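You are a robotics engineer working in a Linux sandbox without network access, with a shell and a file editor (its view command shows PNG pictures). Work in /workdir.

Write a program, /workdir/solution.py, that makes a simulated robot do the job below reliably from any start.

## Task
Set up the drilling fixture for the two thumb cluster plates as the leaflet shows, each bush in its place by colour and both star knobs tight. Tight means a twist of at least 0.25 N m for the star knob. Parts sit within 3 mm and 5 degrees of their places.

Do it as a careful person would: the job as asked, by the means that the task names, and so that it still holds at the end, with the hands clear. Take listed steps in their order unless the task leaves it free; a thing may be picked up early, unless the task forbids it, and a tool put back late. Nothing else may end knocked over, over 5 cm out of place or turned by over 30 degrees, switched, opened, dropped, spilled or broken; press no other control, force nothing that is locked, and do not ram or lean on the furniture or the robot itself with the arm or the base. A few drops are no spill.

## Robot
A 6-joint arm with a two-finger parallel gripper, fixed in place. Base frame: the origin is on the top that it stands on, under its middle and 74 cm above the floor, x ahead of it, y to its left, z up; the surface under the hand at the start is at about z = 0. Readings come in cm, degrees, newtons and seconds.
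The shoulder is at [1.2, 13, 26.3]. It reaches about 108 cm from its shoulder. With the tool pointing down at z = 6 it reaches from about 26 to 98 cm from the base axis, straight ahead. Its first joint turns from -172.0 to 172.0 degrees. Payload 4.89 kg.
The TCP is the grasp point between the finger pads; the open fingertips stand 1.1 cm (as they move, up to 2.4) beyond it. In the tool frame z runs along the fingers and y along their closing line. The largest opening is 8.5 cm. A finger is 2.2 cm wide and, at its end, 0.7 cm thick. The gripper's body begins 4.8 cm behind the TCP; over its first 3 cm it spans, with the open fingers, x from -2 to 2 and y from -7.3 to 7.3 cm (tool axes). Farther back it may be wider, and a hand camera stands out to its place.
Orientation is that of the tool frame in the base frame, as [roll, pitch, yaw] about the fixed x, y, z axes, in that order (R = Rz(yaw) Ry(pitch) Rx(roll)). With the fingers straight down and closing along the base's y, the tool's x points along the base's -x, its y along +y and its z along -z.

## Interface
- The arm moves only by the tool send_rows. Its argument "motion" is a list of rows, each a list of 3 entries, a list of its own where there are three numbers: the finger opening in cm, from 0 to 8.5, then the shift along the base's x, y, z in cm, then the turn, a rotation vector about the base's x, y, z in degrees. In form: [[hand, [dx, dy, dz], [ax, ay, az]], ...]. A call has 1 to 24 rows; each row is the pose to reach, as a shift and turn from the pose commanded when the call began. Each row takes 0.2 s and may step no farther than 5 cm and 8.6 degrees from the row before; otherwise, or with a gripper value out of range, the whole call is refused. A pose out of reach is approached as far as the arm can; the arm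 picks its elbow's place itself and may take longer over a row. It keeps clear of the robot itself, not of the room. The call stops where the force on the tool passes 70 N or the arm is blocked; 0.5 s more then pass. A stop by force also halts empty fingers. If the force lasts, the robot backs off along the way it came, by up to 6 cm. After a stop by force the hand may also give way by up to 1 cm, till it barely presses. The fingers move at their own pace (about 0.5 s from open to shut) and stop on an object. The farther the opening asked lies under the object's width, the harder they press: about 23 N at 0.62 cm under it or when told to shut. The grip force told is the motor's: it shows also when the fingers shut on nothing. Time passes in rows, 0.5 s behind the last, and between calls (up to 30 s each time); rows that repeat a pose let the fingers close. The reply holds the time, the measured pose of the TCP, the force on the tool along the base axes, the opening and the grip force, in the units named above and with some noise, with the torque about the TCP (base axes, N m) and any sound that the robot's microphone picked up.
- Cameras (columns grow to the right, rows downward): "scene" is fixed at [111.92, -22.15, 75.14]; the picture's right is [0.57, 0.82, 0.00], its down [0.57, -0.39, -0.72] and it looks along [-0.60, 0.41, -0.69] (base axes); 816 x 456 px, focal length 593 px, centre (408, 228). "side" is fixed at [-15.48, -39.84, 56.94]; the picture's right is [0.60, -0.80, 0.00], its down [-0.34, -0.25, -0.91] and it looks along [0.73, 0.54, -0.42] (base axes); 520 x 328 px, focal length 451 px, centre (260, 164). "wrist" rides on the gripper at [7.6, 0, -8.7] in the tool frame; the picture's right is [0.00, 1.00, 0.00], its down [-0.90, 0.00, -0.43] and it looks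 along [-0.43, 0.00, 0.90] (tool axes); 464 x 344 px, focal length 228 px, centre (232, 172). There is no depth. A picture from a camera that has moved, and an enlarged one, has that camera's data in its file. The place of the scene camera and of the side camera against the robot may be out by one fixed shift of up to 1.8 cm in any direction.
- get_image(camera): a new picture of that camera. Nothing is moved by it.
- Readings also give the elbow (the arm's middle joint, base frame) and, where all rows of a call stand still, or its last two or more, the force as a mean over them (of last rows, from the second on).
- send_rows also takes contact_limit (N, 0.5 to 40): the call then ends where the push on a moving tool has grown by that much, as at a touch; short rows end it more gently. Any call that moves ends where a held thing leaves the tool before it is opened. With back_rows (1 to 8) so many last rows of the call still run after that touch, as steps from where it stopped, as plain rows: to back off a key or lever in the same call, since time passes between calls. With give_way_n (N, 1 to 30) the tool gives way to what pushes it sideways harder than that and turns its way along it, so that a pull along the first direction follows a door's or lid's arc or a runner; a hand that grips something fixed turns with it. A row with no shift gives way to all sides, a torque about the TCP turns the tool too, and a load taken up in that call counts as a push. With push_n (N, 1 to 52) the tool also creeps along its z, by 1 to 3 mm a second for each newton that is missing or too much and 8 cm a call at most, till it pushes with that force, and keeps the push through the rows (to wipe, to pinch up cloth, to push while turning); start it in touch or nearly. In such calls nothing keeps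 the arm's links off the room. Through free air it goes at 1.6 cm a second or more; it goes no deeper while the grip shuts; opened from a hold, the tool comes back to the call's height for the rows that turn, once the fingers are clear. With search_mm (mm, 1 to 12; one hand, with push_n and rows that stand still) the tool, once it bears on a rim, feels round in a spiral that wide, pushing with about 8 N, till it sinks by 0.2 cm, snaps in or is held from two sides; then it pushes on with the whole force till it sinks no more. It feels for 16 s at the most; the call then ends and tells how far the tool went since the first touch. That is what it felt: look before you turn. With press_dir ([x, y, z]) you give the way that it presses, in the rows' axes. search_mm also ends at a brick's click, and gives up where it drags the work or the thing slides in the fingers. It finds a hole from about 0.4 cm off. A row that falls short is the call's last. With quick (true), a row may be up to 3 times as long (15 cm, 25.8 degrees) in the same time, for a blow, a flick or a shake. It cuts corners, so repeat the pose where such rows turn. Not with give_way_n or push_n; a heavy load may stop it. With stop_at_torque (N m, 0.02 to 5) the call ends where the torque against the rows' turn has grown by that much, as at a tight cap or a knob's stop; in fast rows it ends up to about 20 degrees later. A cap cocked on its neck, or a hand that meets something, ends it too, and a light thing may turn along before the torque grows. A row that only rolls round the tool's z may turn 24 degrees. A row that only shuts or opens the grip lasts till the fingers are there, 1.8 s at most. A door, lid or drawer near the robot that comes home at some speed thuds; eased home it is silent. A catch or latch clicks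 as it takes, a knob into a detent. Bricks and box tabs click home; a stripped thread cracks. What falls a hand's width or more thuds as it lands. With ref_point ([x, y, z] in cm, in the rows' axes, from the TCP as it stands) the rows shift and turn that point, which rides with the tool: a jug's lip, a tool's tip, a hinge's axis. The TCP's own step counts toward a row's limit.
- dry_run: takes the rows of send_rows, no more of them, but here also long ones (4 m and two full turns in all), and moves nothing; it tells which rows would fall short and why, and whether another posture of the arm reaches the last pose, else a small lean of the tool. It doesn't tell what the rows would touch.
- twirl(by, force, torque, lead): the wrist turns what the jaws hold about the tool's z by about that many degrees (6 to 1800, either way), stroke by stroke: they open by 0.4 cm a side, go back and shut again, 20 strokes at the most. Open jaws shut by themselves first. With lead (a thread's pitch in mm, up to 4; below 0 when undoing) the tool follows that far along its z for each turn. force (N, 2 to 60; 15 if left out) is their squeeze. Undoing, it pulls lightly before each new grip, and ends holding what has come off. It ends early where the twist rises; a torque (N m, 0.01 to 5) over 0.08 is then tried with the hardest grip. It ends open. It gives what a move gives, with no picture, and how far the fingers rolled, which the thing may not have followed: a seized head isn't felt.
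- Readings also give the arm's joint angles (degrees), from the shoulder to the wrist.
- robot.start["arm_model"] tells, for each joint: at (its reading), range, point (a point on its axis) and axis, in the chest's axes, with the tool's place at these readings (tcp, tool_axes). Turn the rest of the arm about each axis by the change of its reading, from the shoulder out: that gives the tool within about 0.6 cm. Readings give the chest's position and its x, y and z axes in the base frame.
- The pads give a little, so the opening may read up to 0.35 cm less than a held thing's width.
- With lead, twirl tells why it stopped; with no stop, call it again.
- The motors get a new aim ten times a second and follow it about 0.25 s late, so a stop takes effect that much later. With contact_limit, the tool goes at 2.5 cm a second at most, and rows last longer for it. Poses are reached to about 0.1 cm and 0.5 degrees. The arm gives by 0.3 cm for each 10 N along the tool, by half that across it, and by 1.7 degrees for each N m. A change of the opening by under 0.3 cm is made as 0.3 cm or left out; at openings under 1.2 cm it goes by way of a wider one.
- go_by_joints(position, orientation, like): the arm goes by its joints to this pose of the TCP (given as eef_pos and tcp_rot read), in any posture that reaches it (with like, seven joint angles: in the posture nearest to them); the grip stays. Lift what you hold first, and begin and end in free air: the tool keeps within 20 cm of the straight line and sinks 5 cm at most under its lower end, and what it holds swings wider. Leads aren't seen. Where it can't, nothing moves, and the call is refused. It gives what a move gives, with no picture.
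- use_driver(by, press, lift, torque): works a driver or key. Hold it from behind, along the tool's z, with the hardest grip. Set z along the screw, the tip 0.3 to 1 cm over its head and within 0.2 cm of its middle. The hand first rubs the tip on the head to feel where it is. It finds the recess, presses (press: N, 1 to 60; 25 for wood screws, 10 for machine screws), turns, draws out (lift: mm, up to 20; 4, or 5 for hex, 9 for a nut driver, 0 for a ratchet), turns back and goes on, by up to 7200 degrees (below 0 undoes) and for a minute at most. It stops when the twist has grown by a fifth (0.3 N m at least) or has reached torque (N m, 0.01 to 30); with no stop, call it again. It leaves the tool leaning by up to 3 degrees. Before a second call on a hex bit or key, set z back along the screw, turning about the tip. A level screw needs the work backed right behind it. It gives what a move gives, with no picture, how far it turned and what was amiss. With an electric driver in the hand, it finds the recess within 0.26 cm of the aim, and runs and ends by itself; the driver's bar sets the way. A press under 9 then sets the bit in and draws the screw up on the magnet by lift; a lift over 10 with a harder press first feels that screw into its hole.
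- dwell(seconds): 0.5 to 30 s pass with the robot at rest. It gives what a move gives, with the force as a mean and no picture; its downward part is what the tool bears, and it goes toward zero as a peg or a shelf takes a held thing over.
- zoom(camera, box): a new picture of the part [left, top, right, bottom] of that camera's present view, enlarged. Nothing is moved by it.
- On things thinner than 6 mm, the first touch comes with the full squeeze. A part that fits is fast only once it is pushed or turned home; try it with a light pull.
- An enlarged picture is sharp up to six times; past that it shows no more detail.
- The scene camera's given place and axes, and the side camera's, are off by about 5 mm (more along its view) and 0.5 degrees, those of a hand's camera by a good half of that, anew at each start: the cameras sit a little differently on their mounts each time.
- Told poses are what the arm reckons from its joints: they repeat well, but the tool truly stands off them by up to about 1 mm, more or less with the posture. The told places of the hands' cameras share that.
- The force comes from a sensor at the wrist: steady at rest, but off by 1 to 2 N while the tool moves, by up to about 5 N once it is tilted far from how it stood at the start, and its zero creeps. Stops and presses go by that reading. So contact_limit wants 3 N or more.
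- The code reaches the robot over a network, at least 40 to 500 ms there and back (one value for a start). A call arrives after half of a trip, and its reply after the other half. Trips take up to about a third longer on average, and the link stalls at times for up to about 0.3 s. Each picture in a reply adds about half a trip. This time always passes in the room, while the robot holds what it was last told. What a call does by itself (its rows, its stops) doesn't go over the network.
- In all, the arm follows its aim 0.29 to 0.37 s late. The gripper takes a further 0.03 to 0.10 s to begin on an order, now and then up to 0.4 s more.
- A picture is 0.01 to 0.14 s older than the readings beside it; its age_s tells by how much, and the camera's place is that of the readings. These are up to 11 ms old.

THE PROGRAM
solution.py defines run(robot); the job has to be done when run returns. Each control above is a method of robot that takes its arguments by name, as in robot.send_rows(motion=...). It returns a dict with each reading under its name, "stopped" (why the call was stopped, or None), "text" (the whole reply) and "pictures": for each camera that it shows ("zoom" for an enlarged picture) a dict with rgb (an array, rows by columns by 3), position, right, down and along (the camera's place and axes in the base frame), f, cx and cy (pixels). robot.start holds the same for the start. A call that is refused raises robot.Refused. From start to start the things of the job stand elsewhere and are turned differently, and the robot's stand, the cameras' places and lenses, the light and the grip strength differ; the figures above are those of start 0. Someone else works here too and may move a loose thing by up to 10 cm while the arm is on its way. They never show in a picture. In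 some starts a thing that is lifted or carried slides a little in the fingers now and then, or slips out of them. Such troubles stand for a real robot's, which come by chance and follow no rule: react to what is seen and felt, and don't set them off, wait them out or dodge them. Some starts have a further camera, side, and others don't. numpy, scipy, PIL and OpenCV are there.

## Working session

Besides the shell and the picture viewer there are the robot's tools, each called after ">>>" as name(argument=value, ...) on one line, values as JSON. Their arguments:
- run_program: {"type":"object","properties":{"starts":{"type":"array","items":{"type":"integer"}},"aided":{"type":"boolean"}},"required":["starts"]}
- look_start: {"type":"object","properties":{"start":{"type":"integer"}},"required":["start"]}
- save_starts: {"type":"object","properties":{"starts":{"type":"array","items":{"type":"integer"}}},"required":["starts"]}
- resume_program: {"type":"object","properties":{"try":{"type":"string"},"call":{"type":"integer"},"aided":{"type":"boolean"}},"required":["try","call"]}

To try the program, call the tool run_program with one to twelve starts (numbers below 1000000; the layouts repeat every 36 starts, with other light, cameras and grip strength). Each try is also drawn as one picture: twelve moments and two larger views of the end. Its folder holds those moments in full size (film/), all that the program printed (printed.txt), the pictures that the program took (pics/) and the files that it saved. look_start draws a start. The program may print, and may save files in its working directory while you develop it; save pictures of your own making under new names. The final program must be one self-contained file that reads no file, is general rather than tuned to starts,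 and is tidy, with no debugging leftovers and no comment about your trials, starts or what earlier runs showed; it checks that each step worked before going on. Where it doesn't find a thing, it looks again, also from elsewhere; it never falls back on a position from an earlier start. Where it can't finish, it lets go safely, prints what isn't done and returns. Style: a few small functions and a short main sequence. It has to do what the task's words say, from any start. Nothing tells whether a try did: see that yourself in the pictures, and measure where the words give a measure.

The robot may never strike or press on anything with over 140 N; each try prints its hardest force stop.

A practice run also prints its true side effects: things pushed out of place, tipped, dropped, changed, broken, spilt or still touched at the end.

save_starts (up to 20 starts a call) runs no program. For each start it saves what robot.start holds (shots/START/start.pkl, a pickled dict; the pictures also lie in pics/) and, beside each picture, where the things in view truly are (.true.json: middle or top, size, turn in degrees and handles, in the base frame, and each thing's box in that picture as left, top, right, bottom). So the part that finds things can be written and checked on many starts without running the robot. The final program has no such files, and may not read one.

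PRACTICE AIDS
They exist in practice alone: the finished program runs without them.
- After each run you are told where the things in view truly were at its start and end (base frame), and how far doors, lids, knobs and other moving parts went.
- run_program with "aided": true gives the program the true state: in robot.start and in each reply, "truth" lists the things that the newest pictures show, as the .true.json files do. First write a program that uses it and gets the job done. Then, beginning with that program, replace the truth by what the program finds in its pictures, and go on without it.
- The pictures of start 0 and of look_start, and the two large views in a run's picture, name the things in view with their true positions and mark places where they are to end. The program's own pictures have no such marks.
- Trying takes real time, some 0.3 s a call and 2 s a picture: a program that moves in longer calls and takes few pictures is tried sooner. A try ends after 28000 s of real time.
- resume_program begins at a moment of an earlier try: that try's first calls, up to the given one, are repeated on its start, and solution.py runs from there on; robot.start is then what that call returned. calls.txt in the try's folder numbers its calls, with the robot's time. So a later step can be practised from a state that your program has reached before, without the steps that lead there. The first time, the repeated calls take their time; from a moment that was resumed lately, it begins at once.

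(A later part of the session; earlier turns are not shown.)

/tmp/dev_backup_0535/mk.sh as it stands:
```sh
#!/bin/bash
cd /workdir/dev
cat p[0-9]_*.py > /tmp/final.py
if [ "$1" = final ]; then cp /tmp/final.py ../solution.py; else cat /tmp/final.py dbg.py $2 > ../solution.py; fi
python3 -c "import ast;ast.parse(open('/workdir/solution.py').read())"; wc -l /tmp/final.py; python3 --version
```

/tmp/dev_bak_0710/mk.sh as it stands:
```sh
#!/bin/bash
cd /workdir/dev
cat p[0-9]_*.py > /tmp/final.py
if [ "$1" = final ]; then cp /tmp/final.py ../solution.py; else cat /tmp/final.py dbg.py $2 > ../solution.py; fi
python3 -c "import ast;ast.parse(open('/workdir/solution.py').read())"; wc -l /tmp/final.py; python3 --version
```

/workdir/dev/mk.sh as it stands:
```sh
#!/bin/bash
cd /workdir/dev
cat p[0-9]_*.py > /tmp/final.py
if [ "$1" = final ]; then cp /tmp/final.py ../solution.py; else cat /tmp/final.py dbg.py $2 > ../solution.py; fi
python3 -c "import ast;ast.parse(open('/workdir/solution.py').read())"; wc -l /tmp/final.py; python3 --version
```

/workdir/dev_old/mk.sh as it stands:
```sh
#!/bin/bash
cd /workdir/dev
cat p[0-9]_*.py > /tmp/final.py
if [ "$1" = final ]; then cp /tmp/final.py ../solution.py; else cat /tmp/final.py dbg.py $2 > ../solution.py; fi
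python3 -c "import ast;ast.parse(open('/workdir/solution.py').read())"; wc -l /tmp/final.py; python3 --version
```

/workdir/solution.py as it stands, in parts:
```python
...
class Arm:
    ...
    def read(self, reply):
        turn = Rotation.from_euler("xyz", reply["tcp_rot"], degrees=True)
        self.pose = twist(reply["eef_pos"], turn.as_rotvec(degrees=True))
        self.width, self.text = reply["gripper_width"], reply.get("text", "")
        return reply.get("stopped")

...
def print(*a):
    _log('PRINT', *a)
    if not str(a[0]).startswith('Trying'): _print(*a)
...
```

>>> resume_program(try="runs/042_start25", call=715)

```text
start 25: the program ran to its end; ended at 1884 s after 191 calls; force stops 0; side effects: none; picture: runs/043_start25/film.png
truly, at the start (base frame, cm): backing board middle [54.5, 1.8, 0.5], turned 128.0 degrees; thumb cluster plate middle [30.0, 9.0, 1.6], turned -73.0 degrees; thumb cluster plate middle [38.8, 11.9, 1.6], turned -71.0 degrees; drill template middle [68.6, -9.9, 0.5], turned -48.0 degrees; wide drill bush middle [40.1, -31.5, 1.0], turned 180.0 degrees; narrow drill bush middle [50.6, -27.0, 1.0], turned 23.0 degrees; narrow drill bush middle [59.7, -47.2, 1.0], turned 107.0 degrees; wide drill bush middle [69.5, -33.7, 1.6], turned -45.0 degrees; locating pin middle [67.0, -24.9, 3.0], turned -45.0 degrees; clamp strap middle [88.5, -22.0, 0.5], turned -152.0 degrees; clamp washer middle [72.6, -30.6, 2.2], turned -45.0 degrees; locating pin middle [69.8, -27.8, 3.0], turned -45.0 degrees; clamp strap middle [56.3, -40.2, 0.5], turned 21.0 degrees; clamp washer middle [75.5, -33.4, 2.2], turned -45.0 degrees; star knob middle [81.5, -36.0, 1.3], turned -123.0 degrees; star knob middle [77.5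, -26.1, 1.3], turned -1.0 degrees
truly, at the end (base frame, cm): backing board middle [52.0, -11.7, 2.2], turned -45.0 degrees; thumb cluster plate middle [52.1, -11.7, 3.1], turned -45.0 degrees; thumb cluster plate middle [52.0, -11.6, 2.8], turned -45.0 degrees; drill template middle [52.1, -11.7, 3.8], turned -45.0 degrees; wide drill bush middle [48.6, -10.0, 4.3], turned 16.0 degrees; narrow drill bush middle [52.0, -9.8, 4.3], turned 53.0 degrees; narrow drill bush middle [51.7, -13.1, 4.3], turned -120.0 degrees; wide drill bush middle [55.1, -12.9, 4.3], turned -30.0 degrees; locating pin middle [49.1, -6.7, 2.8], turned -34.0 degrees; clamp strap middle [59.0, -18.6, 4.8], turned 135.0 degrees; clamp washer middle [45.0, -4.7, 5.5], turned 56.0 degrees; locating pin middle [54.9, -16.4, 2.8], turned -34.0 degrees; clamp strap middle [45.1, -4.7, 4.8], turned -45.0 degrees; star knob middle [58.9, -18.6, 7.0], turned -161.0 degrees; star knob middle [45.0, -4.7, 7.0], turned -162.0 degrees; plate rest middle [34.3, 10.4, 0.7], turned -72.0 degrees
t=1884 retries=0 hunts=3 rss=241MB
```

```bash
cd /workdir; grep -n "HUNT\|plan \|REDO\|DONE\|PRINT\|is_seen" runs/043_start25/log.txt | grep -v None | cut -c1-210; dev/mk.sh final; awk 'length>100' solution.py | head; python3 -m pyflakes solution.py 2>&1 | head; uptime
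```

```text
10:1251.0 c28     plan star knob [ 7.1  10.85  2.6 ] tilt 180 to [ 11.91 -16.75   1.87] 90 cpu 1.2 dry 0 slant 42/48 tool [-0.72 -0.42 -0.02] take 1.4/5.20 leave 3.8/5.20
14:1311.4 c56     HUNT star knob at [ 12.9  -15.84   2.  ] cpu 7 ('mid', array([ 49.95, -31.87,   1.87]), 'fx', array([ 12.89, -15.76,   1.87]), 'tilt 90 share 0.87') truth []
16:1311.4 c57     plan star knob [ 11.59 -15.77   1.87] tilt 90 to [ 10.5  -15.83   0.  ] 0 cpu 0.4 dry 0 slant 48/42 tool [-0.88 -0.51  3.02] take 1.6/5.20 leave 3.1/5.20
20:1367.7 c85     HUNT star knob at [ 10.61 -15.88   2.  ] cpu 7 ('mid', array([ 48.31, -30.25,   1.3 ]), 'fx', array([ 10.58, -15.78,   1.3 ]), 'tilt 0 share 0.96') truth []
21:1367.7 c86     plan star knob [ 10.58 -15.78   0.  ] tilt 0 to [-9.8  0.   5.7] 0 cpu 0.3 dry 0 slant 0/0 tool [ 0.   -0.    3.41] take 0.0/5.20 leave 0.0/5.20
34:1580.4 c111  DONE star knob
36:1586.7 c118    plan star knob [38.1   3.59  0.  ] tilt 0 to [ 9.8 -0.   5.7] 0 cpu 0.3 dry 0 slant 0/0 tool [0.   0.   3.41] take 0.0/5.20 leave 0.0/5.20
49:1793.7 c143  DONE star knob
50:1810.5 c156      fit is_seen_at gold bush share 0.61 d [ 0.44 -0.1   0.  ] rot [ 0.    0.   -0.44]
51:1810.5 c156      fit is_seen_at gold bush share 0.53 d [ 0.48 -0.12  0.  ] rot [ 0.    0.   -0.02]
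52:1810.5 c156      fit is_seen_at gold bush share 0.34 d [ 0.5 -0.2  0. ] rot [ 0.    0.   -0.06]
53:1810.5 c156      fit is_seen_at gold bush share 0.93 d [0.   0.01 0.  ] rot [0.   0.   0.03]
54:1810.5 c156      fit is_seen_at gold bush share 0.94 d [ 0.09 -0.04  0.  ] rot [0.  0.  0.4]
55:1810.5 c156      fit is_seen_at gold bush share 0.95 d [ 0.06 -0.08  0.  ] rot [0.   0.   0.38]
56:1810.5 c156      fit is_seen_at black bush share 0.98 d [ 0.03 -0.    0.  ] rot [0.   0.   0.56]
57:1810.5 c156      fit is_seen_at black bush share 0.95 d [ 0.12 -0.04  0.  ] rot [0.   0.   0.73]
58:1810.5 c156      fit is_seen_at black bush share 0.99 d [ 0.09 -0.08  0.  ] rot [0.   0.   0.32]
59:1810.5 c156      fit is_seen_at black bush share 1.00 d [0.03 0.06 0.  ] rot [0.   0.   0.56]
60:1810.5 c156      fit is_seen_at black bush share 1.00 d [0.13 0.   0.  ] rot [0.  0.  0.8]
61:1810.5 c156      fit is_seen_at black bush share 0.96 d [ 0.1  -0.04  0.  ] rot [0.   0.   0.68]
62:1810.5 c156  REDO [('gold bush', array([-3.6, -1.3,  3.4]))]
63:1827.1 c169    HUNT gold bush at [-3.6 -1.3  2. ] cpu 6 ('mid', array([ 48.89, -10.09,   4.73]), 'fx', array([-3.27, -1.12,  4.73]), 'tilt 31 share 0.87') truth []
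64:1827.1 c170    plan gold bush [-3.7  -1.35  3.91] tilt 31 to [-3.6 -1.3  3.4] 0 cpu 16.0 dry 0 slant 25/6 tool [-0.7   0.    3.71] take 0.9/3.15 leave 0.7/3.15
70:1881.4 c190      fit is_seen_at gold bush share 0.75 d [ 0.18 -0.05  0.  ] rot [ 0.    0.   -0.03]
71:1881.4 c190  DONE gold bush
1778 /tmp/final.py
Python 3.13.15
python3.13: No module named pyflakes
 10:02:42 up 21:13,  0 users,  load average: 0.20, 0.10, 0.08
```

>>> run_program(starts=[117,118,119,120,121,122,123,124])

```text
start 117: the program ran to its end; ended at 1193 s after 551 calls; force stops 1, the hardest at 70 N; side effects: none; picture: runs/044_start117/film.png
truly, at the start (base frame, cm): backing board middle [53.9, 4.3, 0.5], turned -50.0 degrees; thumb cluster plate middle [24.5, 7.4, 1.6], turned -76.0 degrees; thumb cluster plate middle [33.4, 9.8, 1.6], turned -74.0 degrees; drill template middle [68.7, -13.4, 0.5], turned -41.0 degrees; wide drill bush middle [52.9, -35.3, 1.0], turned -144.0 degrees; narrow drill bush middle [49.3, -31.2, 1.0], turned 79.0 degrees; narrow drill bush middle [71.1, -40.1, 1.0], turned -79.0 degrees; wide drill bush middle [60.4, -44.2, 1.0], turned -63.0 degrees; locating pin middle [67.0, -25.0, 3.0], turned -45.0 degrees; clamp strap middle [46.8, -23.2, 0.5], turned 176.0 degrees; clamp washer middle [72.6, -30.6, 2.2], turned -45.0 degrees; locating pin middle [69.8, -27.8, 3.0], turned -45.0 degrees; clamp strap middle [81.1, -23.6, 0.5], turned -43.0 degrees; clamp washer middle [75.4, -33.4, 2.2], turned -45.0 degrees; star knob middle [80.4, -36.8, 1.3], turned -174.0 degrees; star knob middle [89.7, -24.4, 1.3], turned 47.0 degrees
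truly, at the end (base frame, cm): backing board middle [52.0, -11.6, 2.2], turned -45.0 degrees; thumb cluster plate middle [51.9, -11.7, 3.1], turned -45.0 degrees; thumb cluster plate middle [52.0, -11.7, 2.8], turned -45.0 degrees; drill template middle [51.9, -11.6, 3.8], turned -45.0 degrees; wide drill bush middle [48.5, -10.0, 4.3], turned -160.0 degrees; narrow drill bush middle [51.6, -13.1, 4.3], turned 170.0 degrees; narrow drill bush middle [51.8, -9.7, 4.3], turned -4.0 degrees; wide drill bush middle [55.0, -12.8, 4.3], turned -64.0 degrees; locating pin middle [49.0, -6.7, 2.8], turned -45.0 degrees; clamp strap middle [58.9, -18.7, 4.8], turned 134.0 degrees; clamp washer middle [45.0, -4.7, 5.5], turned -45.0 degrees; locating pin middle [54.9, -16.4, 2.8], turned -46.0 degrees; clamp strap middle [45.0, -4.7, 4.8], turned -45.0 degrees; clamp washer middle [58.8, -18.6, 5.5], turned -45.0 degrees; star knob middle [45.0, -4.7, 7.0], turned 137.0 degrees; star knob middle [58.9, -18.6, 7.0], turned -13.0 degrees
Trying again: the backing board is no longer where it was.
Trying again: a move was stopped (stopped in row 5: the held thing left the tool; the commanded pose is now the measured one).

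start 118: the program ran to its end; ended at 1103 s after 504 calls; force stops 1, the hardest at 70 N; side effects: none; picture: runs/044_start118/film.png
truly, at the start (base frame, cm): backing board middle [44.1, 14.6, 0.5], turned -140.0 degrees; thumb cluster plate middle [20.6, 22.4, 1.6], turned -13.0 degrees; thumb cluster plate middle [22.5, 31.4, 1.6], turned -11.0 degrees; drill template middle [59.8, 38.4, 0.5], turned -4.0 degrees; wide drill bush middle [72.1, 15.8, 1.0], turned -146.0 degrees; narrow drill bush middle [77.0, 14.1, 1.0], turned -19.0 degrees; narrow drill bush middle [86.4, 19.1, 1.0], turned -78.0 degrees; wide drill bush middle [82.4, 17.9, 1.0], turned 102.0 degrees; locating pin middle [70.0, 29.7, 3.0], turned 0.0 degrees; clamp strap middle [37.2, 37.8, 0.5], turned -168.0 degrees; clamp washer middle [78.0, 29.7, 2.2], turned 0.0 degrees; locating pin middle [74.0, 29.7, 3.0], turned 0.0 degrees; clamp strap middle [70.2, 51.0, 0.5], turned -30.0 degrees; clamp washer middle [82.0, 29.7, 2.2], turned 0.0 degrees; star knob middle [74.2, 37.3, 1.3], turned 29.0 degrees; star knob middle [86.0, 43.0, 1.3], turned 128.0 degrees
truly, at the end (base frame, cm): backing board middle [50.0, 28.5, 2.2], turned 0.0 degrees; thumb cluster plate middle [49.9, 28.5, 3.1], turned 0.0 degrees; thumb cluster plate middle [50.0, 28.5, 2.8], turned 0.0 degrees; drill template middle [49.9, 28.6, 3.8], turned 0.0 degrees; wide drill bush middle [46.3, 27.3, 4.3], turned -162.0 degrees; narrow drill bush middle [48.6, 29.9, 4.3], turned -3.0 degrees; narrow drill bush middle [50.7, 27.3, 4.3], turned 2.0 degrees; wide drill bush middle [53.0, 29.9, 4.3], turned 102.0 degrees; locating pin middle [44.4, 29.9, 2.8], turned 0.0 degrees;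 clamp strap middle [40.2, 28.6, 4.8], turned -180.0 degrees; clamp washer middle [40.2, 28.5, 5.5], turned 0.0 degrees; locating pin middle [55.4, 27.2, 2.8], turned 0.0 degrees; clamp strap middle [59.8, 28.5, 4.8], turned 180.0 degrees; clamp washer middle [59.8, 28.4, 5.5], turned 0.0 degrees; star knob middle [40.2, 28.5, 7.0], turned -32.0 degrees; star knob middle [59.8, 28.5, 7.0], turned 93.0 degrees
Trying again: the black bush is no longer where it was.

start 119: the program ran to its end; ended at 1011 s after 500 calls; force stops 0; side effects: none; picture: runs/044_start119/film.png
truly, at the start (base frame, cm): backing board middle [59.0, -1.7, 0.5], turned -44.0 degrees; thumb cluster plate middle [34.3, -4.2, 1.6], turned -34.0 degrees; thumb cluster plate middle [39.3, 3.6, 1.6], turned -32.0 degrees; drill template middle [42.6, -29.5, 0.5], turned -99.0 degrees; wide drill bush middle [80.8, -33.0, 1.0], turned -93.0 degrees; narrow drill bush middle [72.0, -45.5, 1.0], turned 20.0 degrees; narrow drill bush middle [78.2, -25.4, 1.0], turned 82.0 degrees; wide drill bush middle [76.6, -40.8, 1.6], turned -45.0 degrees; locating pin middle [74.0, -32.0, 3.0], turned -45.0 degrees; clamp strap middle [63.6, -54.4, 0.5], turned 12.0 degrees; clamp washer middle [79.7, -37.7, 2.2], turned -45.0 degrees; locating pin middle [76.9, -34.8, 3.0], turned -45.0 degrees; clamp strap middle [88.0, -29.2, 0.5], turned -38.0 degrees; clamp washer middle [82.5, -40.5, 2.2], turned -45.0 degrees; star knob middle [90.6, -38.0, 1.3], turned -94.0 degrees; star knob middle [87.5, -21.3, 1.3], turned -48.0 degrees
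truly, at the end (base frame, cm): backing board middle [59.1, -18.7, 2.2], turned -45.0 degrees; thumb cluster plate middle [59.1, -18.7, 2.8], turned -45.0 degrees; thumb cluster plate middle [59.1, -18.7, 3.1], turned -45.0 degrees; drill template middle [59.2, -18.7, 3.8], turned -45.0 degrees; wide drill bush middle [55.7, -17.1, 4.3], turned 163.0 degrees; narrow drill bush middle [58.8, -20.1, 4.3], turned 117.0 degrees; narrow drill bush middle [59.1, -16.7, 4.3], turned 82.0 degrees; wide drill bush middle [62.3, -19.9, 4.3], turned -90.0 degrees; locating pin middle [56.1, -13.7, 2.8], turned -45.0 degrees; clamp strap middle [65.9, -25.6, 4.8], turned -45.0 degrees; locating pin middle [62.0, -23.4, 2.8], turned -45.0 degrees; clamp strap middle [52.1, -11.8, 4.8], turned -45.0 degrees; clamp washer middle [65.9, -25.6, 5.5], turned -45.0 degrees; star knob middle [66.0, -25.6, 7.0], turned -13.0 degrees; star knob middle [52.1, -11.8, 7.0], turned -103.0 degrees; drilling fixture leaflet middle [72.6, 7.4, 13.3], turned -42.0 degrees
Trying again: a move was stopped (stopped in row 6: the held thing left the tool; the commanded pose is now the measured one).

start 120: the program ran to its end; ended at 988 s after 491 calls; force stops 1, the hardest at 70 N; side effects: none; picture: runs/044_start120/film.png
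truly, at the start (base frame, cm): backing board middle [40.4, -25.6, 0.5], turned -90.0 degrees; thumb cluster plate middle [21.2, -8.0, 1.6], turned -104.0 degrees; thumb cluster plate middle [30.1, -10.1, 1.6], turned -102.0 degrees; drill template middle [39.9, -45.3, 0.5], turned -98.0 degrees; wide drill bush middle [9.1, -55.6, 1.0], turned 157.0 degrees; narrow drill bush middle [10.1, -44.7, 1.0], turned -80.0 degrees; narrow drill bush middle [9.1, -63.2, 1.0], turned 149.0 degrees; wide drill bush middle [16.1, -65.9, 1.0], turned -150.0 degrees; locating pin middle [29.7, -55.0, 3.0], turned -90.0 degrees; clamp strap middle [39.2, -63.6, 0.5], turned 111.0 degrees; clamp washer middle [29.7, -63.0, 2.2], turned -90.0 degrees; locating pin middle [29.7, -59.0, 3.0], turned -90.0 degrees; clamp strap middle [54.1, -64.8, 0.5], turned 88.0 degrees; clamp washer middle [29.7, -67.0, 2.2], turned -90.0 degrees; star knob middle [34.0, -73.3, 1.3], turned -13.0 degrees; star knob middle [46.6, -69.1, 1.3], turned -127.0 degrees
truly, at the end (base frame, cm): backing board middle [28.5, -34.9, 2.3], turned -90.0 degrees; thumb cluster plate middle [28.5, -34.9, 3.1], turned -91.0 degrees; thumb cluster plate middle [28.5, -34.9, 2.8], turned -91.0 degrees; drill template middle [28.6, -34.9, 3.8], turned -91.0 degrees; wide drill bush middle [27.4, -31.2, 4.3], turned 159.0 degrees; narrow drill bush middle [29.9, -33.5, 4.3], turned -50.0 degrees; narrow drill bush middle [27.2, -35.6, 4.3], turned -105.0 degrees; wide drill bush middle [29.8, -37.9, 4.3], turned -150.0 degrees; locating pin middle [30.0, -29.4, 2.8], turned -79.0 degrees; clamp strap middle [28.6, -25.1, 4.8], turned 90.0 degrees; clamp washer middle [28.5, -25.1, 5.5], turned -90.0 degrees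; locating pin middle [27.2, -40.3, 2.8], turned -79.0 degrees; clamp strap middle [28.4, -44.9, 4.8], turned -90.0 degrees; clamp washer middle [28.5, -44.8, 5.5], turned -90.0 degrees; star knob middle [28.5, -44.8, 7.0], turned -55.0 degrees; star knob middle [28.5, -25.2, 7.0], turned -178.0 degrees

start 121: the program ran to its end; ended at 967 s after 503 calls; force stops 0; side effects: none; picture: runs/044_start121/film.png
truly, at the start (base frame, cm): backing board middle [52.0, 5.2, 0.5], turned 114.0 degrees; thumb cluster plate middle [31.2, 10.6, 1.6], turned -57.0 degrees; thumb cluster plate middle [38.8, 15.8, 1.6], turned -55.0 degrees; drill template middle [66.9, -10.8, 0.5], turned -50.0 degrees; wide drill bush middle [66.7, -30.9, 1.6], turned -45.0 degrees; narrow drill bush middle [40.7, -29.4, 1.0], turned -114.0 degrees; narrow drill bush middle [57.3, -37.0, 1.0], turned 100.0 degrees; wide drill bush middle [61.1, -42.5, 1.0], turned 130.0 degrees; locating pin middle [67.0, -25.0, 3.0], turned -45.0 degrees; clamp strap middle [50.6, -27.2, 0.5], turned -154.0 degrees; clamp washer middle [72.6, -30.6, 2.2], turned -45.0 degrees; locating pin middle [69.8, -27.8, 3.0], turned -45.0 degrees; clamp strap middle [84.1, -21.5, 0.5], turned 18.0 degrees; clamp washer middle [75.4, -33.4, 2.2], turned -45.0 degrees; star knob middle [76.9, -24.9, 1.3], turned -54.0 degrees; star knob middle [92.9, -18.8, 1.3], turned -167.0 degrees
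truly, at the end (base frame, cm): backing board middle [52.0, -11.7, 2.3], turned -45.0 degrees; thumb cluster plate middle [52.0, -11.7, 3.1], turned -45.0 degrees; thumb cluster plate middle [52.0, -11.7, 2.8], turned -45.0 degrees; drill template middle [52.0, -11.8, 3.8], turned -45.0 degrees; wide drill bush middle [48.5, -10.2, 4.3], turned -61.0 degrees; narrow drill bush middle [51.9, -9.9, 4.3], turned -132.0 degrees; narrow drill bush middle [51.7, -13.3, 4.3], turned -170.0 degrees; wide drill bush middle [55.0, -13.0, 4.3], turned 129.0 degrees; locating pin middle [49.0, -6.8, 2.8], turned -45.0 degrees; clamp strap middle [45.1, -4.8, 4.8], turned 135.0 degrees; clamp washer middle [45.1, -4.8, 5.5], turned -46.0 degrees; locating pin middle [54.9, -16.4, 2.8], turned -45.0 degrees; clamp strap middle [58.9, -18.7, 4.8], turned -45.0 degrees; clamp washer middle [58.9, -18.6, 5.5], turned -45.0 degrees; star knob middle [45.0, -4.7, 7.0], turned -99.0 degrees; star knob middle [58.9, -18.6, 7.0], turned 136.0 degrees
Trying again: the black bush is no longer where it was.

start 122: the program ran to its end; ended at 959 s after 497 calls; force stops 0; side effects: none; picture: runs/044_start122/film.png
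truly, at the start (base frame, cm): backing board middle [51.3, 2.7, 0.5], turned -14.0 degrees; thumb cluster plate middle [27.5, 20.6, 1.6], turned 7.0 degrees; thumb cluster plate middle [26.2, 29.7, 1.6], turned 9.0 degrees; drill template middle [72.5, 30.6, 0.5], turned -15.0 degrees; wide drill bush middle [66.6, 9.1, 1.0], turned -121.0 degrees; narrow drill bush middle [73.1, 9.0, 1.0], turned -113.0 degrees; narrow drill bush middle [90.6, 15.5, 0.9], turned 144.0 degrees; wide drill bush middle [77.3, 2.9, 1.0], turned -96.0 degrees; locating pin middle [75.0, 19.7, 3.0], turned 0.0 degrees; clamp strap middle [87.3, 44.0, 0.5], turned 111.0 degrees; clamp washer middle [83.0, 19.7, 2.2], turned 0.0 degrees; locating pin middle [79.0, 19.7, 3.0], turned 0.0 degrees; clamp strap middle [57.3, 31.0, 0.5], turned -116.0 degrees; clamp washer middle [87.0, 19.7, 2.2], turned 0.0 degrees; star knob middle [89.4, 26.3, 1.3], turned -16.0 degrees; star knob middle [81.0, 41.8, 1.3], turned 21.0 degrees
truly, at the end (base frame, cm): backing board middle [55.0, 18.5, 2.2], turned 0.0 degrees; thumb cluster plate middle [55.0, 18.5, 2.8], turned 0.0 degrees; thumb cluster plate middle [55.0, 18.5, 3.1], turned 0.0 degrees; drill template middle [55.0, 18.6, 3.8], turned 0.0 degrees; wide drill bush middle [51.4, 17.3, 4.3], turned -135.0 degrees; narrow drill bush middle [53.6, 19.8, 4.3], turned -98.0 degrees; narrow drill bush middle [55.8, 17.2, 4.3], turned -105.0 degrees; wide drill bush middle [58.0, 19.9, 4.3], turned -81.0 degrees; locating pin middle [49.4, 19.9, 2.8], turned 14.0 degrees; clamp strap middle [64.8, 18.5, 4.8], turned 180.0 degrees; clamp washer middle [45.2, 18.5, 5.5], turned 16.0 degrees; locating pin middle [60.4, 17.2, 2.8], turned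 1.0 degrees; clamp strap middle [45.1, 18.5, 4.8], turned 179.0 degrees; clamp washer middle [64.8, 18.5, 5.5], turned 0.0 degrees; star knob middle [64.8, 18.5, 7.0], turned -70.0 degrees; star knob middle [45.2, 18.5, 7.0], turned -28.0 degrees

start 123: the program ran to its end; ended at 1049 s after 538 calls; force stops 1, the hardest at 70 N; side effects: none; picture: runs/044_start123/film.png
truly, at the start (base frame, cm): backing board middle [36.3, -35.0, 0.5], turned 126.0 degrees; thumb cluster plate middle [28.7, -6.5, 1.6], turned -46.0 degrees; thumb cluster plate middle [35.2, 0.1, 1.6], turned -44.0 degrees; drill template middle [54.7, -12.3, 0.5], turned 126.0 degrees; wide drill bush middle [43.9, -44.2, 1.0], turned -120.0 degrees; narrow drill bush middle [50.5, -39.3, 1.0], turned -28.0 degrees; narrow drill bush middle [52.7, -62.3, 1.0], turned -29.0 degrees; wide drill bush middle [51.8, -51.9, 1.0], turned 11.0 degrees; locating pin middle [67.0, -39.1, 3.0], turned -45.0 degrees; clamp strap middle [65.3, -22.0, 0.5], turned -16.0 degrees; clamp washer middle [72.6, -44.7, 2.2], turned -45.0 degrees; locating pin middle [69.8, -41.9, 3.0], turned -45.0 degrees; clamp strap middle [78.3, -32.3, 0.5], turned 19.0 degrees; clamp washer middle [75.5, -47.6, 2.2], turned -45.0 degrees; star knob middle [79.9, -43.3, 1.3], turned -62.0 degrees; star knob middle [87.7, -30.7, 1.3], turned -23.0 degrees
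truly, at the end (base frame, cm): backing board middle [52.0, -25.9, 2.3], turned -45.0 degrees; thumb cluster plate middle [52.0, -25.8, 2.8], turned -45.0 degrees; thumb cluster plate middle [52.0, -25.8, 3.1], turned -45.0 degrees; drill template middle [51.9, -25.8, 3.8], turned -45.0 degrees; wide drill bush middle [48.5, -24.1, 4.3], turned -110.0 degrees; narrow drill bush middle [51.9, -23.9, 4.3], turned 2.0 degrees; narrow drill bush middle [51.6, -27.3, 4.3], turned -103.0 degrees; wide drill bush middle [55.0, -27.0, 4.3], turned 26.0 degrees; locating pin middle [49.0, -20.9, 2.8], turned -44.0 degrees; clamp strap middle [45.1, -18.9, 4.8], turned -45.0 degrees; clamp washer middle [45.0, -18.9, 5.5], turned -45.0 degrees; locating pin middle [54.9, -30.5, 2.8], turned -45.0 degrees; clamp strap middle [58.9, -32.8, 4.8], turned -45.0 degrees; clamp washer middle [58.9, -32.8, 5.5], turned -44.0 degrees; star knob middle [45.1, -18.9, 7.0], turned -117.0 degrees; star knob middle [58.9, -32.7, 7.0], turned -85.0 degrees
Trying again: the gold bush is no longer where it was.

start 124: the program ran to its end; ended at 1142 s after 516 calls; force stops 0; side effects: none; picture: runs/044_start124/film.png
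truly, at the start (base frame, cm): backing board middle [61.3, -4.9, 0.5], turned -42.0 degrees; thumb cluster plate middle [30.3, -5.2, 1.6], turned -79.0 degrees; thumb cluster plate middle [39.3, -3.3, 1.6], turned -77.0 degrees; drill template middle [75.8, -21.2, 0.5], turned -61.0 degrees; wide drill bush middle [57.1, -42.4, 1.0], turned 102.0 degrees; narrow drill bush middle [60.6, -32.6, 1.0], turned -126.0 degrees; narrow drill bush middle [68.7, -54.4, 1.0], turned -134.0 degrees; wide drill bush middle [62.2, -46.3, 1.0], turned 41.0 degrees; locating pin middle [74.0, -32.0, 3.0], turned -45.0 degrees; clamp strap middle [99.5, -23.6, 0.5], turned 113.0 degrees; clamp washer middle [79.7, -37.7, 2.2], turned -45.0 degrees; locating pin middle [76.9, -34.9, 3.0], turned -45.0 degrees; clamp strap middle [51.3, -24.3, 0.5], turned -172.0 degrees; clamp washer middle [82.5, -40.5, 2.2], turned -45.0 degrees; star knob middle [89.6, -36.9, 1.3], turned -41.0 degrees; star knob middle [85.4, -30.6, 1.3], turned -22.0 degrees
truly, at the end (base frame, cm): backing board middle [59.0, -18.7, 2.2], turned -45.0 degrees; thumb cluster plate middle [59.0, -18.7, 3.1], turned -45.0 degrees; thumb cluster plate middle [59.0, -18.7, 2.8], turned -45.0 degrees; drill template middle [59.0, -18.5, 3.8], turned -45.0 degrees; wide drill bush middle [55.5, -16.9, 4.3], turned 90.0 degrees; narrow drill bush middle [59.0, -16.6, 4.3], turned -80.0 degrees; narrow drill bush middle [58.7, -20.0, 4.3], turned -43.0 degrees; wide drill bush middle [62.1, -19.8, 4.3], turned 40.0 degrees; locating pin middle [56.0, -13.7, 2.8], turned -34.0 degrees; clamp strap middle [66.0, -25.7, 4.8], turned -45.0 degrees; clamp washer middle [52.1, -11.8, 5.5], turned -45.0 degrees;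 locating pin middle [61.9, -23.4, 2.8], turned -33.0 degrees; clamp strap middle [52.1, -11.8, 4.8], turned 135.0 degrees; clamp washer middle [66.0, -25.6, 5.5], turned -46.0 degrees; star knob middle [66.0, -25.7, 7.0], turned -82.0 degrees; star knob middle [52.1, -11.8, 7.0], turned -84.0 degrees
Trying again: the black bush is no longer where it was.
```

```bash
cd /workdir; for s in 117 118 120 123 121 122; do echo == $s; grep -n -i "stop\|force" runs/044_start$s/calls.txt | head -3; awk '{t=$2; if($4=="twirl") printf "%s:%.0f ", $1, t-p; p=t} END{print ""}' runs/044_start$s/calls.txt; done; grep -n "twirl" runs/038_start96/log.txt | cut -c1-420; grep -l "70 N\|passed 70\|force on the tool pass" runs/0[2-4]*/log.txt
```

```text
== 117
502:68 503:60 504:40 533:68 534:65 535:37 
== 118
454:66 455:64 456:10 457:28 486:67 487:66 488:36 
== 120
437:65 438:63 439:36 472:66 473:63 474:9 475:26 
== 123
488:66 489:64 490:1 491:36 520:67 521:65 522:36 
== 121
454:66 455:64 456:36 485:67 486:63 487:36 
== 122
448:67 449:64 450:36 479:65 480:63 481:35 
216: 923.0 c586      twirl {'by': 1800, 'force': 14, 'torque': 0.4, 'lead': 1.25} | fingers rolled: 1000.0 strokes: 7 [-9.74 -0.05  9.64] [-0.7 -1.   1.5] w 5.85 []
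217: 987.4 c587      twirl {'by': 1800, 'force': 14, 'torque': 0.4, 'lead': 1.25} | fingers rolled: 900.0 strokes: 6 [-9.8   0.02  9.25] [-0.8 -0.5  1.3] w 5.85 []
218:1010.1 c588      twirl {'by': 1800, 'force': 14, 'torque': 0.4, 'lead': 1.25} | stops so far: 1, the hardest at 70 N stopped: the force on the tool passed its limit at 70 N (the readings are from after the stop); the commanded pose is now the measured one fingers rolled: 180.0 strokes: 2 [-9.74  0.03  9.2 ] [-0.3 -1.3  1.2] w 3.91 []
219:1024.5 c589      twirl {'by': 1800, 'force': 14, 'torque': 0.4, 'lead': 1.25} | stops so far: 1, the hardest at 70 N fingers rolled: 38.0 strokes: 2 stopped: the twist at the wrist rose to the torque asked for [-9.78  0.03  9.17] [-0.3 -0.8  1.1] w 5.85 []
232:1128.1 c618      twirl {'by': 1800, 'force': 14, 'torque': 0.4, 'lead': 1.25} | stops so far: 1, the hardest at 70 N fingers rolled: 990.0 strokes: 7 [9.87 0.03 9.5 ] [-0.7 -1.1  1.7] w 5.85 []
233:1193.1 c619      twirl {'by': 1800, 'force': 14, 'torque': 0.4, 'lead': 1.25} | stops so far: 1, the hardest at 70 N fingers rolled: 900.0 strokes: 6 [9.85 0.05 9.3 ] [-0.7 -0.7  1.6] w 5.85 []
234:1229.4 c620      twirl {'by': 1800, 'force': 14, 'torque': 0.4, 'lead': 1.25} | stops so far: 1, the hardest at 70 N fingers rolled: 226.0 strokes: 4 stopped: the twist at the wrist rose to the torque asked for [9.83 0.05 9.24] [-1.  -1.   1.7] w 5.85 []
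runs/022_start43/log.txt
runs/023_start49/log.txt
runs/026_start20/log.txt
runs/033_start74/log.txt
runs/038_start96/log.txt
```

```bash
cd /workdir; for r in 022_start43 023_start49 026_start20 033_start74; do echo == $r; grep -n -B3 -A1 "passed its limit" runs/$r/log.txt | sed 's/the readings are from after the stop//; s/the commanded pose is now the measured one//' | cut -c1-330 | head -7; done; echo; for s in 28 29 30 31 32 33 35; do awk '{t=$2; if($4=="twirl") printf "%.0f ", t-p; p=t} END{print ""}' runs/035_start$s/calls.txt; done; sed -n 484,494p runs/044_start123/calls.txt
```

```text
== 022_start43
188-1111.2 c541      send_rows {'contact_limit': 5} | stopped in row 7: the force on the tool changed by as much as was asked; the commanded pose now lies on the row's line, as far along as the tool got [ 9.76 -0.04  9.87] [-0.2  0.2  1.1] w 3.8 []
189-1111.2 c541      lower missing 0.68 w 3.80
190-1181.4 c542      twirl {'by': 1800, 'force': 20, 'torque': 0.4, 'lead': 1.25} | fingers rolled: 1060.0 strokes: 7 [ 9.85 -0.04  9.49] [-0.5 -0.4  0. ] w 5.68 []
191:1229.8 c543      twirl {'by': 1800, 'force': 20, 'torque': 0.4, 'lead': 1.25} | stops so far: 1, the hardest at 70 N stopped: the force on the tool passed its limit at 70 N ();  fingers rolled: 540.0 strokes: 4 [ 9.84 -0.06  9.37] [-0.6 -0.6 -0.2] w 3.76 []
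192-1281.4 c544      twirl {'by': 1800, 'force': 20, 'torque': 0.4, 'lead': 1.25} | stops so far: 1, the hardest at 70 N fingers rolled: 585.0 strokes: 6 stopped: the twist at the wrist rose to the torque asked for [ 9.83 -0.03  9.24] [-0.7 -0.5 -0.3] w 5.68 []
== 023_start49
166- 796.6 c480      send_rows {'contact_limit': 5} | stopped in row 5: the force on the tool changed by as much as was asked; the commanded pose now lies on the row's line, as far along as the tool got [9.8  0.02 9.95] [0.2 0.3 0.2] w 3.91 []
167- 796.6 c480      lower missing 0.82 w 3.91
168- 862.3 c481      twirl {'by': 1800, 'force': 20, 'torque': 0.4, 'lead': 1.25} | fingers rolled: 1050.0 strokes: 7 [9.83 0.03 9.78] [ 0.   0.  -0.8] w 5.8 []
169: 908.1 c482      twirl {'by': 1800, 'force': 20, 'torque': 0.4, 'lead': 1.25} | stops so far: 1, the hardest at 70 N stopped: the force on the tool passed its limit at 70 N ();  fingers rolled: 550.0 strokes: 4 [ 9.81 -0.01  9.54] [ 0.3 -0.3 -0.5] w 3.91 []
170- 956.5 c483      twirl {'by': 1800, 'force': 20, 'torque': 0.4, 'lead': 1.25} | stops so far: 1, the hardest at 70 N fingers rolled: 578.0 strokes: 6 stopped: the twist at the wrist rose to the torque asked for [ 9.82 -0.01  9.43] [ 0.1 -0.1  0. ] w 5.8 []
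== 026_start20
151- 628.8 c402      send_rows {'contact_limit': 5} | stopped in row 5: the force on the tool changed by as much as was asked; the commanded pose now lies on the row's line, as far along as the tool got [-9.77  0.06 10.13] [-0.5 -0.7  0.5] w 3.81 []
152- 628.8 c402      lower missing 0.97 w 3.81
153- 694.0 c403      twirl {'by': 1800, 'force': 20, 'torque': 0.4, 'lead': 1.25} | fingers rolled: 1050.0 strokes: 7 [-9.82 -0.01  9.79] [-0.5 -0.3  0.8] w 5.68 []
154: 753.3 c404      twirl {'by': 1800, 'force': 20, 'torque': 0.4, 'lead': 1.25} | stops so far: 1, the hardest at 70 N stopped: the force on the tool passed its limit at 70 N ();  fingers rolled: 720.0 strokes: 5 [-9.82  0.    9.44] [-0.6 -0.8  0.8] w 3.81 []
155- 802.8 c405      twirl {'by': 1800, 'force': 20, 'torque': 0.4, 'lead': 1.25} | stops so far: 1, the hardest at 70 N fingers rolled: 562.0 strokes: 6 stopped: the twist at the wrist rose to the torque asked for [-9.82 -0.05  9.34] [-0.7 -0.6  0.5] w 5.68 []
--
164- 840.5 c428      lower missing 0.96 w 3.81
== 033_start74
156- 492.7 c421      send_rows {'push_n': 6} |  1.0]] [-9.85  0.04  9.94] [3.4 4.5 3.7] w 3.78 []
157- 495.0 c423      send_rows {'contact_limit': 5} | stopped in row 3: the force on the tool changed by as much as was asked; the commanded pose now lies on the row's line, as far along as the tool got [-9.85  0.04  9.94] [ 1.7  1.4 -0.4] w 3.78 []
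158- 560.3 c424      twirl {'by': 1800, 'force': 14, 'torque': 0.4, 'lead': 1.25} | fingers rolled: 990.0 strokes: 7 [-9.81 -0.01  9.55] [ 0.7  0.2 -0.5] w 5.69 []
159: 617.6 c425      twirl {'by': 1800, 'force': 14, 'torque': 0.4, 'lead': 1.25} |  1.0]] stops so far: 1, the hardest at 70 N stopped: the force on the tool passed its limit at 70 N ();  fingers rolled: 720.0 strokes: 5 [-9.8   0.02  9.13] [  0.4  -2.3 -11.1] w 3.78 []
160- 656.8 c426      twirl {'by': 1800, 'force': 14, 'torque': 0.4, 'lead': 1.25} | stops so far: 1, the hardest at 70 N fingers rolled: 408.0 strokes: 5 stopped: the twist at the wrist rose to the torque asked for [-9.75  0.    8.97] [ 1.1  0.6 -0.4] w 5.69 []

64 62 36 66 64 35 
67 63 36 66 65 37 
68 66 37 68 65 36 
64 64 35 66 64 35 
64 62 35 63 62 35 
66 63 36 67 63 35 
66 64 36 65 66 37 
484 651.5 s send_rows
485 653.1 s send_rows
486 654.3 s send_rows
487 655.3 s send_rows
488 721.4 s twirl
489 785.8 s twirl
490 786.8 s twirl
491 822.4 s twirl
492 823.8 s send_rows
493 825.4 s send_rows
494 825.5 s dry_run
```

View /workdir/runs/044_start119/film.png

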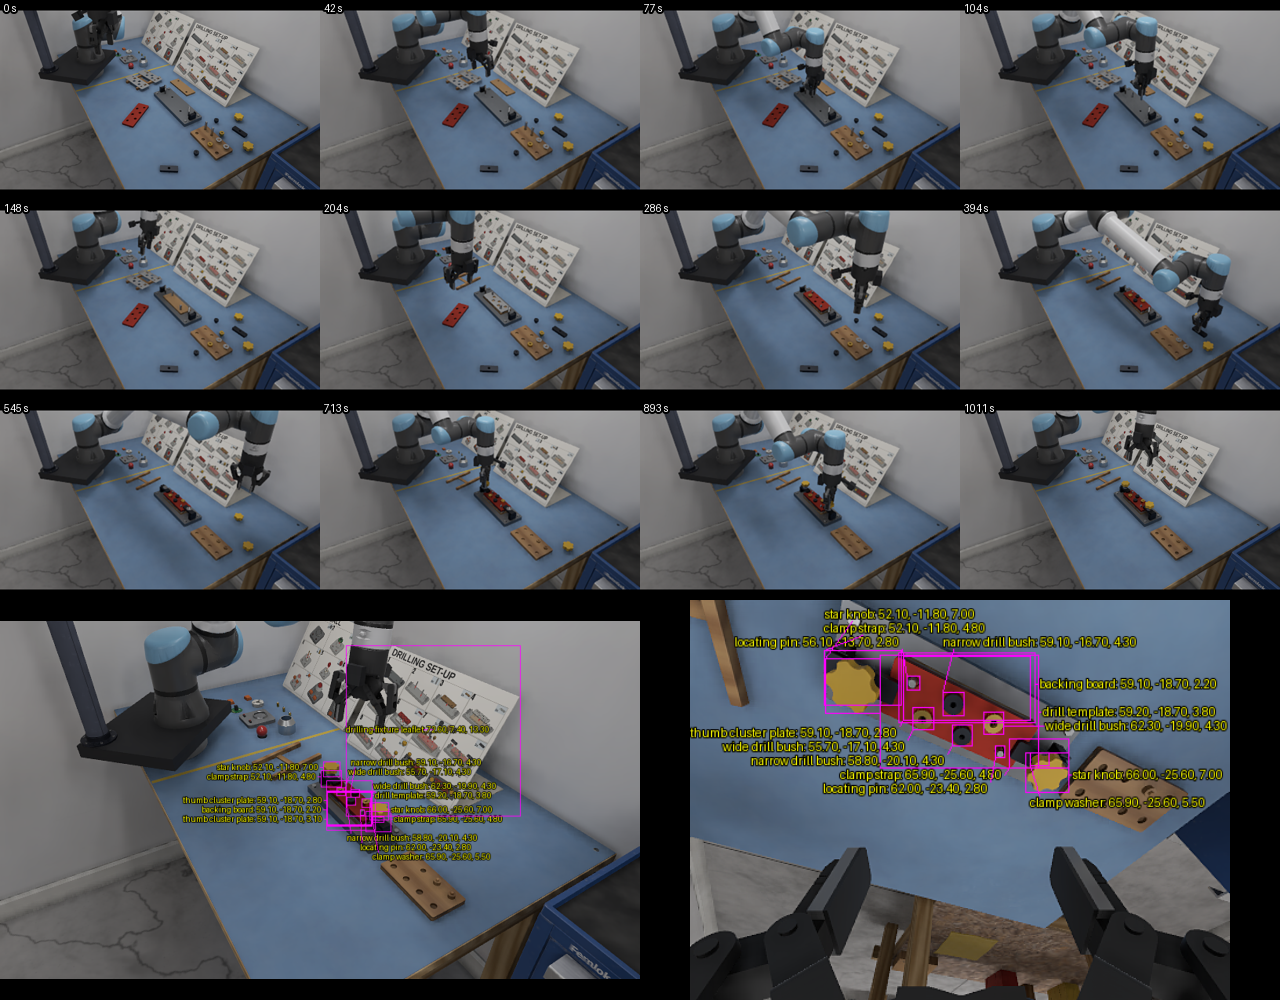

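```bash
cd /workdir; python3 - <<'E'
import ast,re
s=open('solution.py').read(); t=ast.parse(s)
names=[]
for n in ast.walk(t):
    if isinstance(n,(ast.FunctionDef,ast.ClassDef)): names.append(n.name)
    if isinstance(n,(ast.Import,ast.ImportFrom)): names+=[a.asname or a.name for a in n.names]
for n in t.body:
    if isinstance(n,ast.Assign): names+=[x.id for tg in n.targets for x in ast.walk(tg) if isinstance(x,ast.Name)]
print('unused:',[n for n in set(names) if len(re.findall(r'\b'+n+r'\b',s))<2 and not n.startswith('__')])
print('longest line',max(map(len,s.splitlines())),'| file access:',re.findall(r'\bopen\(|pickle|truth|DEV|imwrite',s))
print([l.strip() for l in s.splitlines() if 'print(' in l])
E
cmp solution.py runs/044_start117/solution.py && echo same; cp solution.py dev/final_v2.txt
```

```text
unused: []
longest line 100 | file access: []
['print(f"Looking again: {trouble}.")', 'print(f"Trying again: {trouble}.")', 'print(f"Stopped: {trouble}. Not fitted: {[kind.name for kind, _, _ in steps]}.")']
same
```

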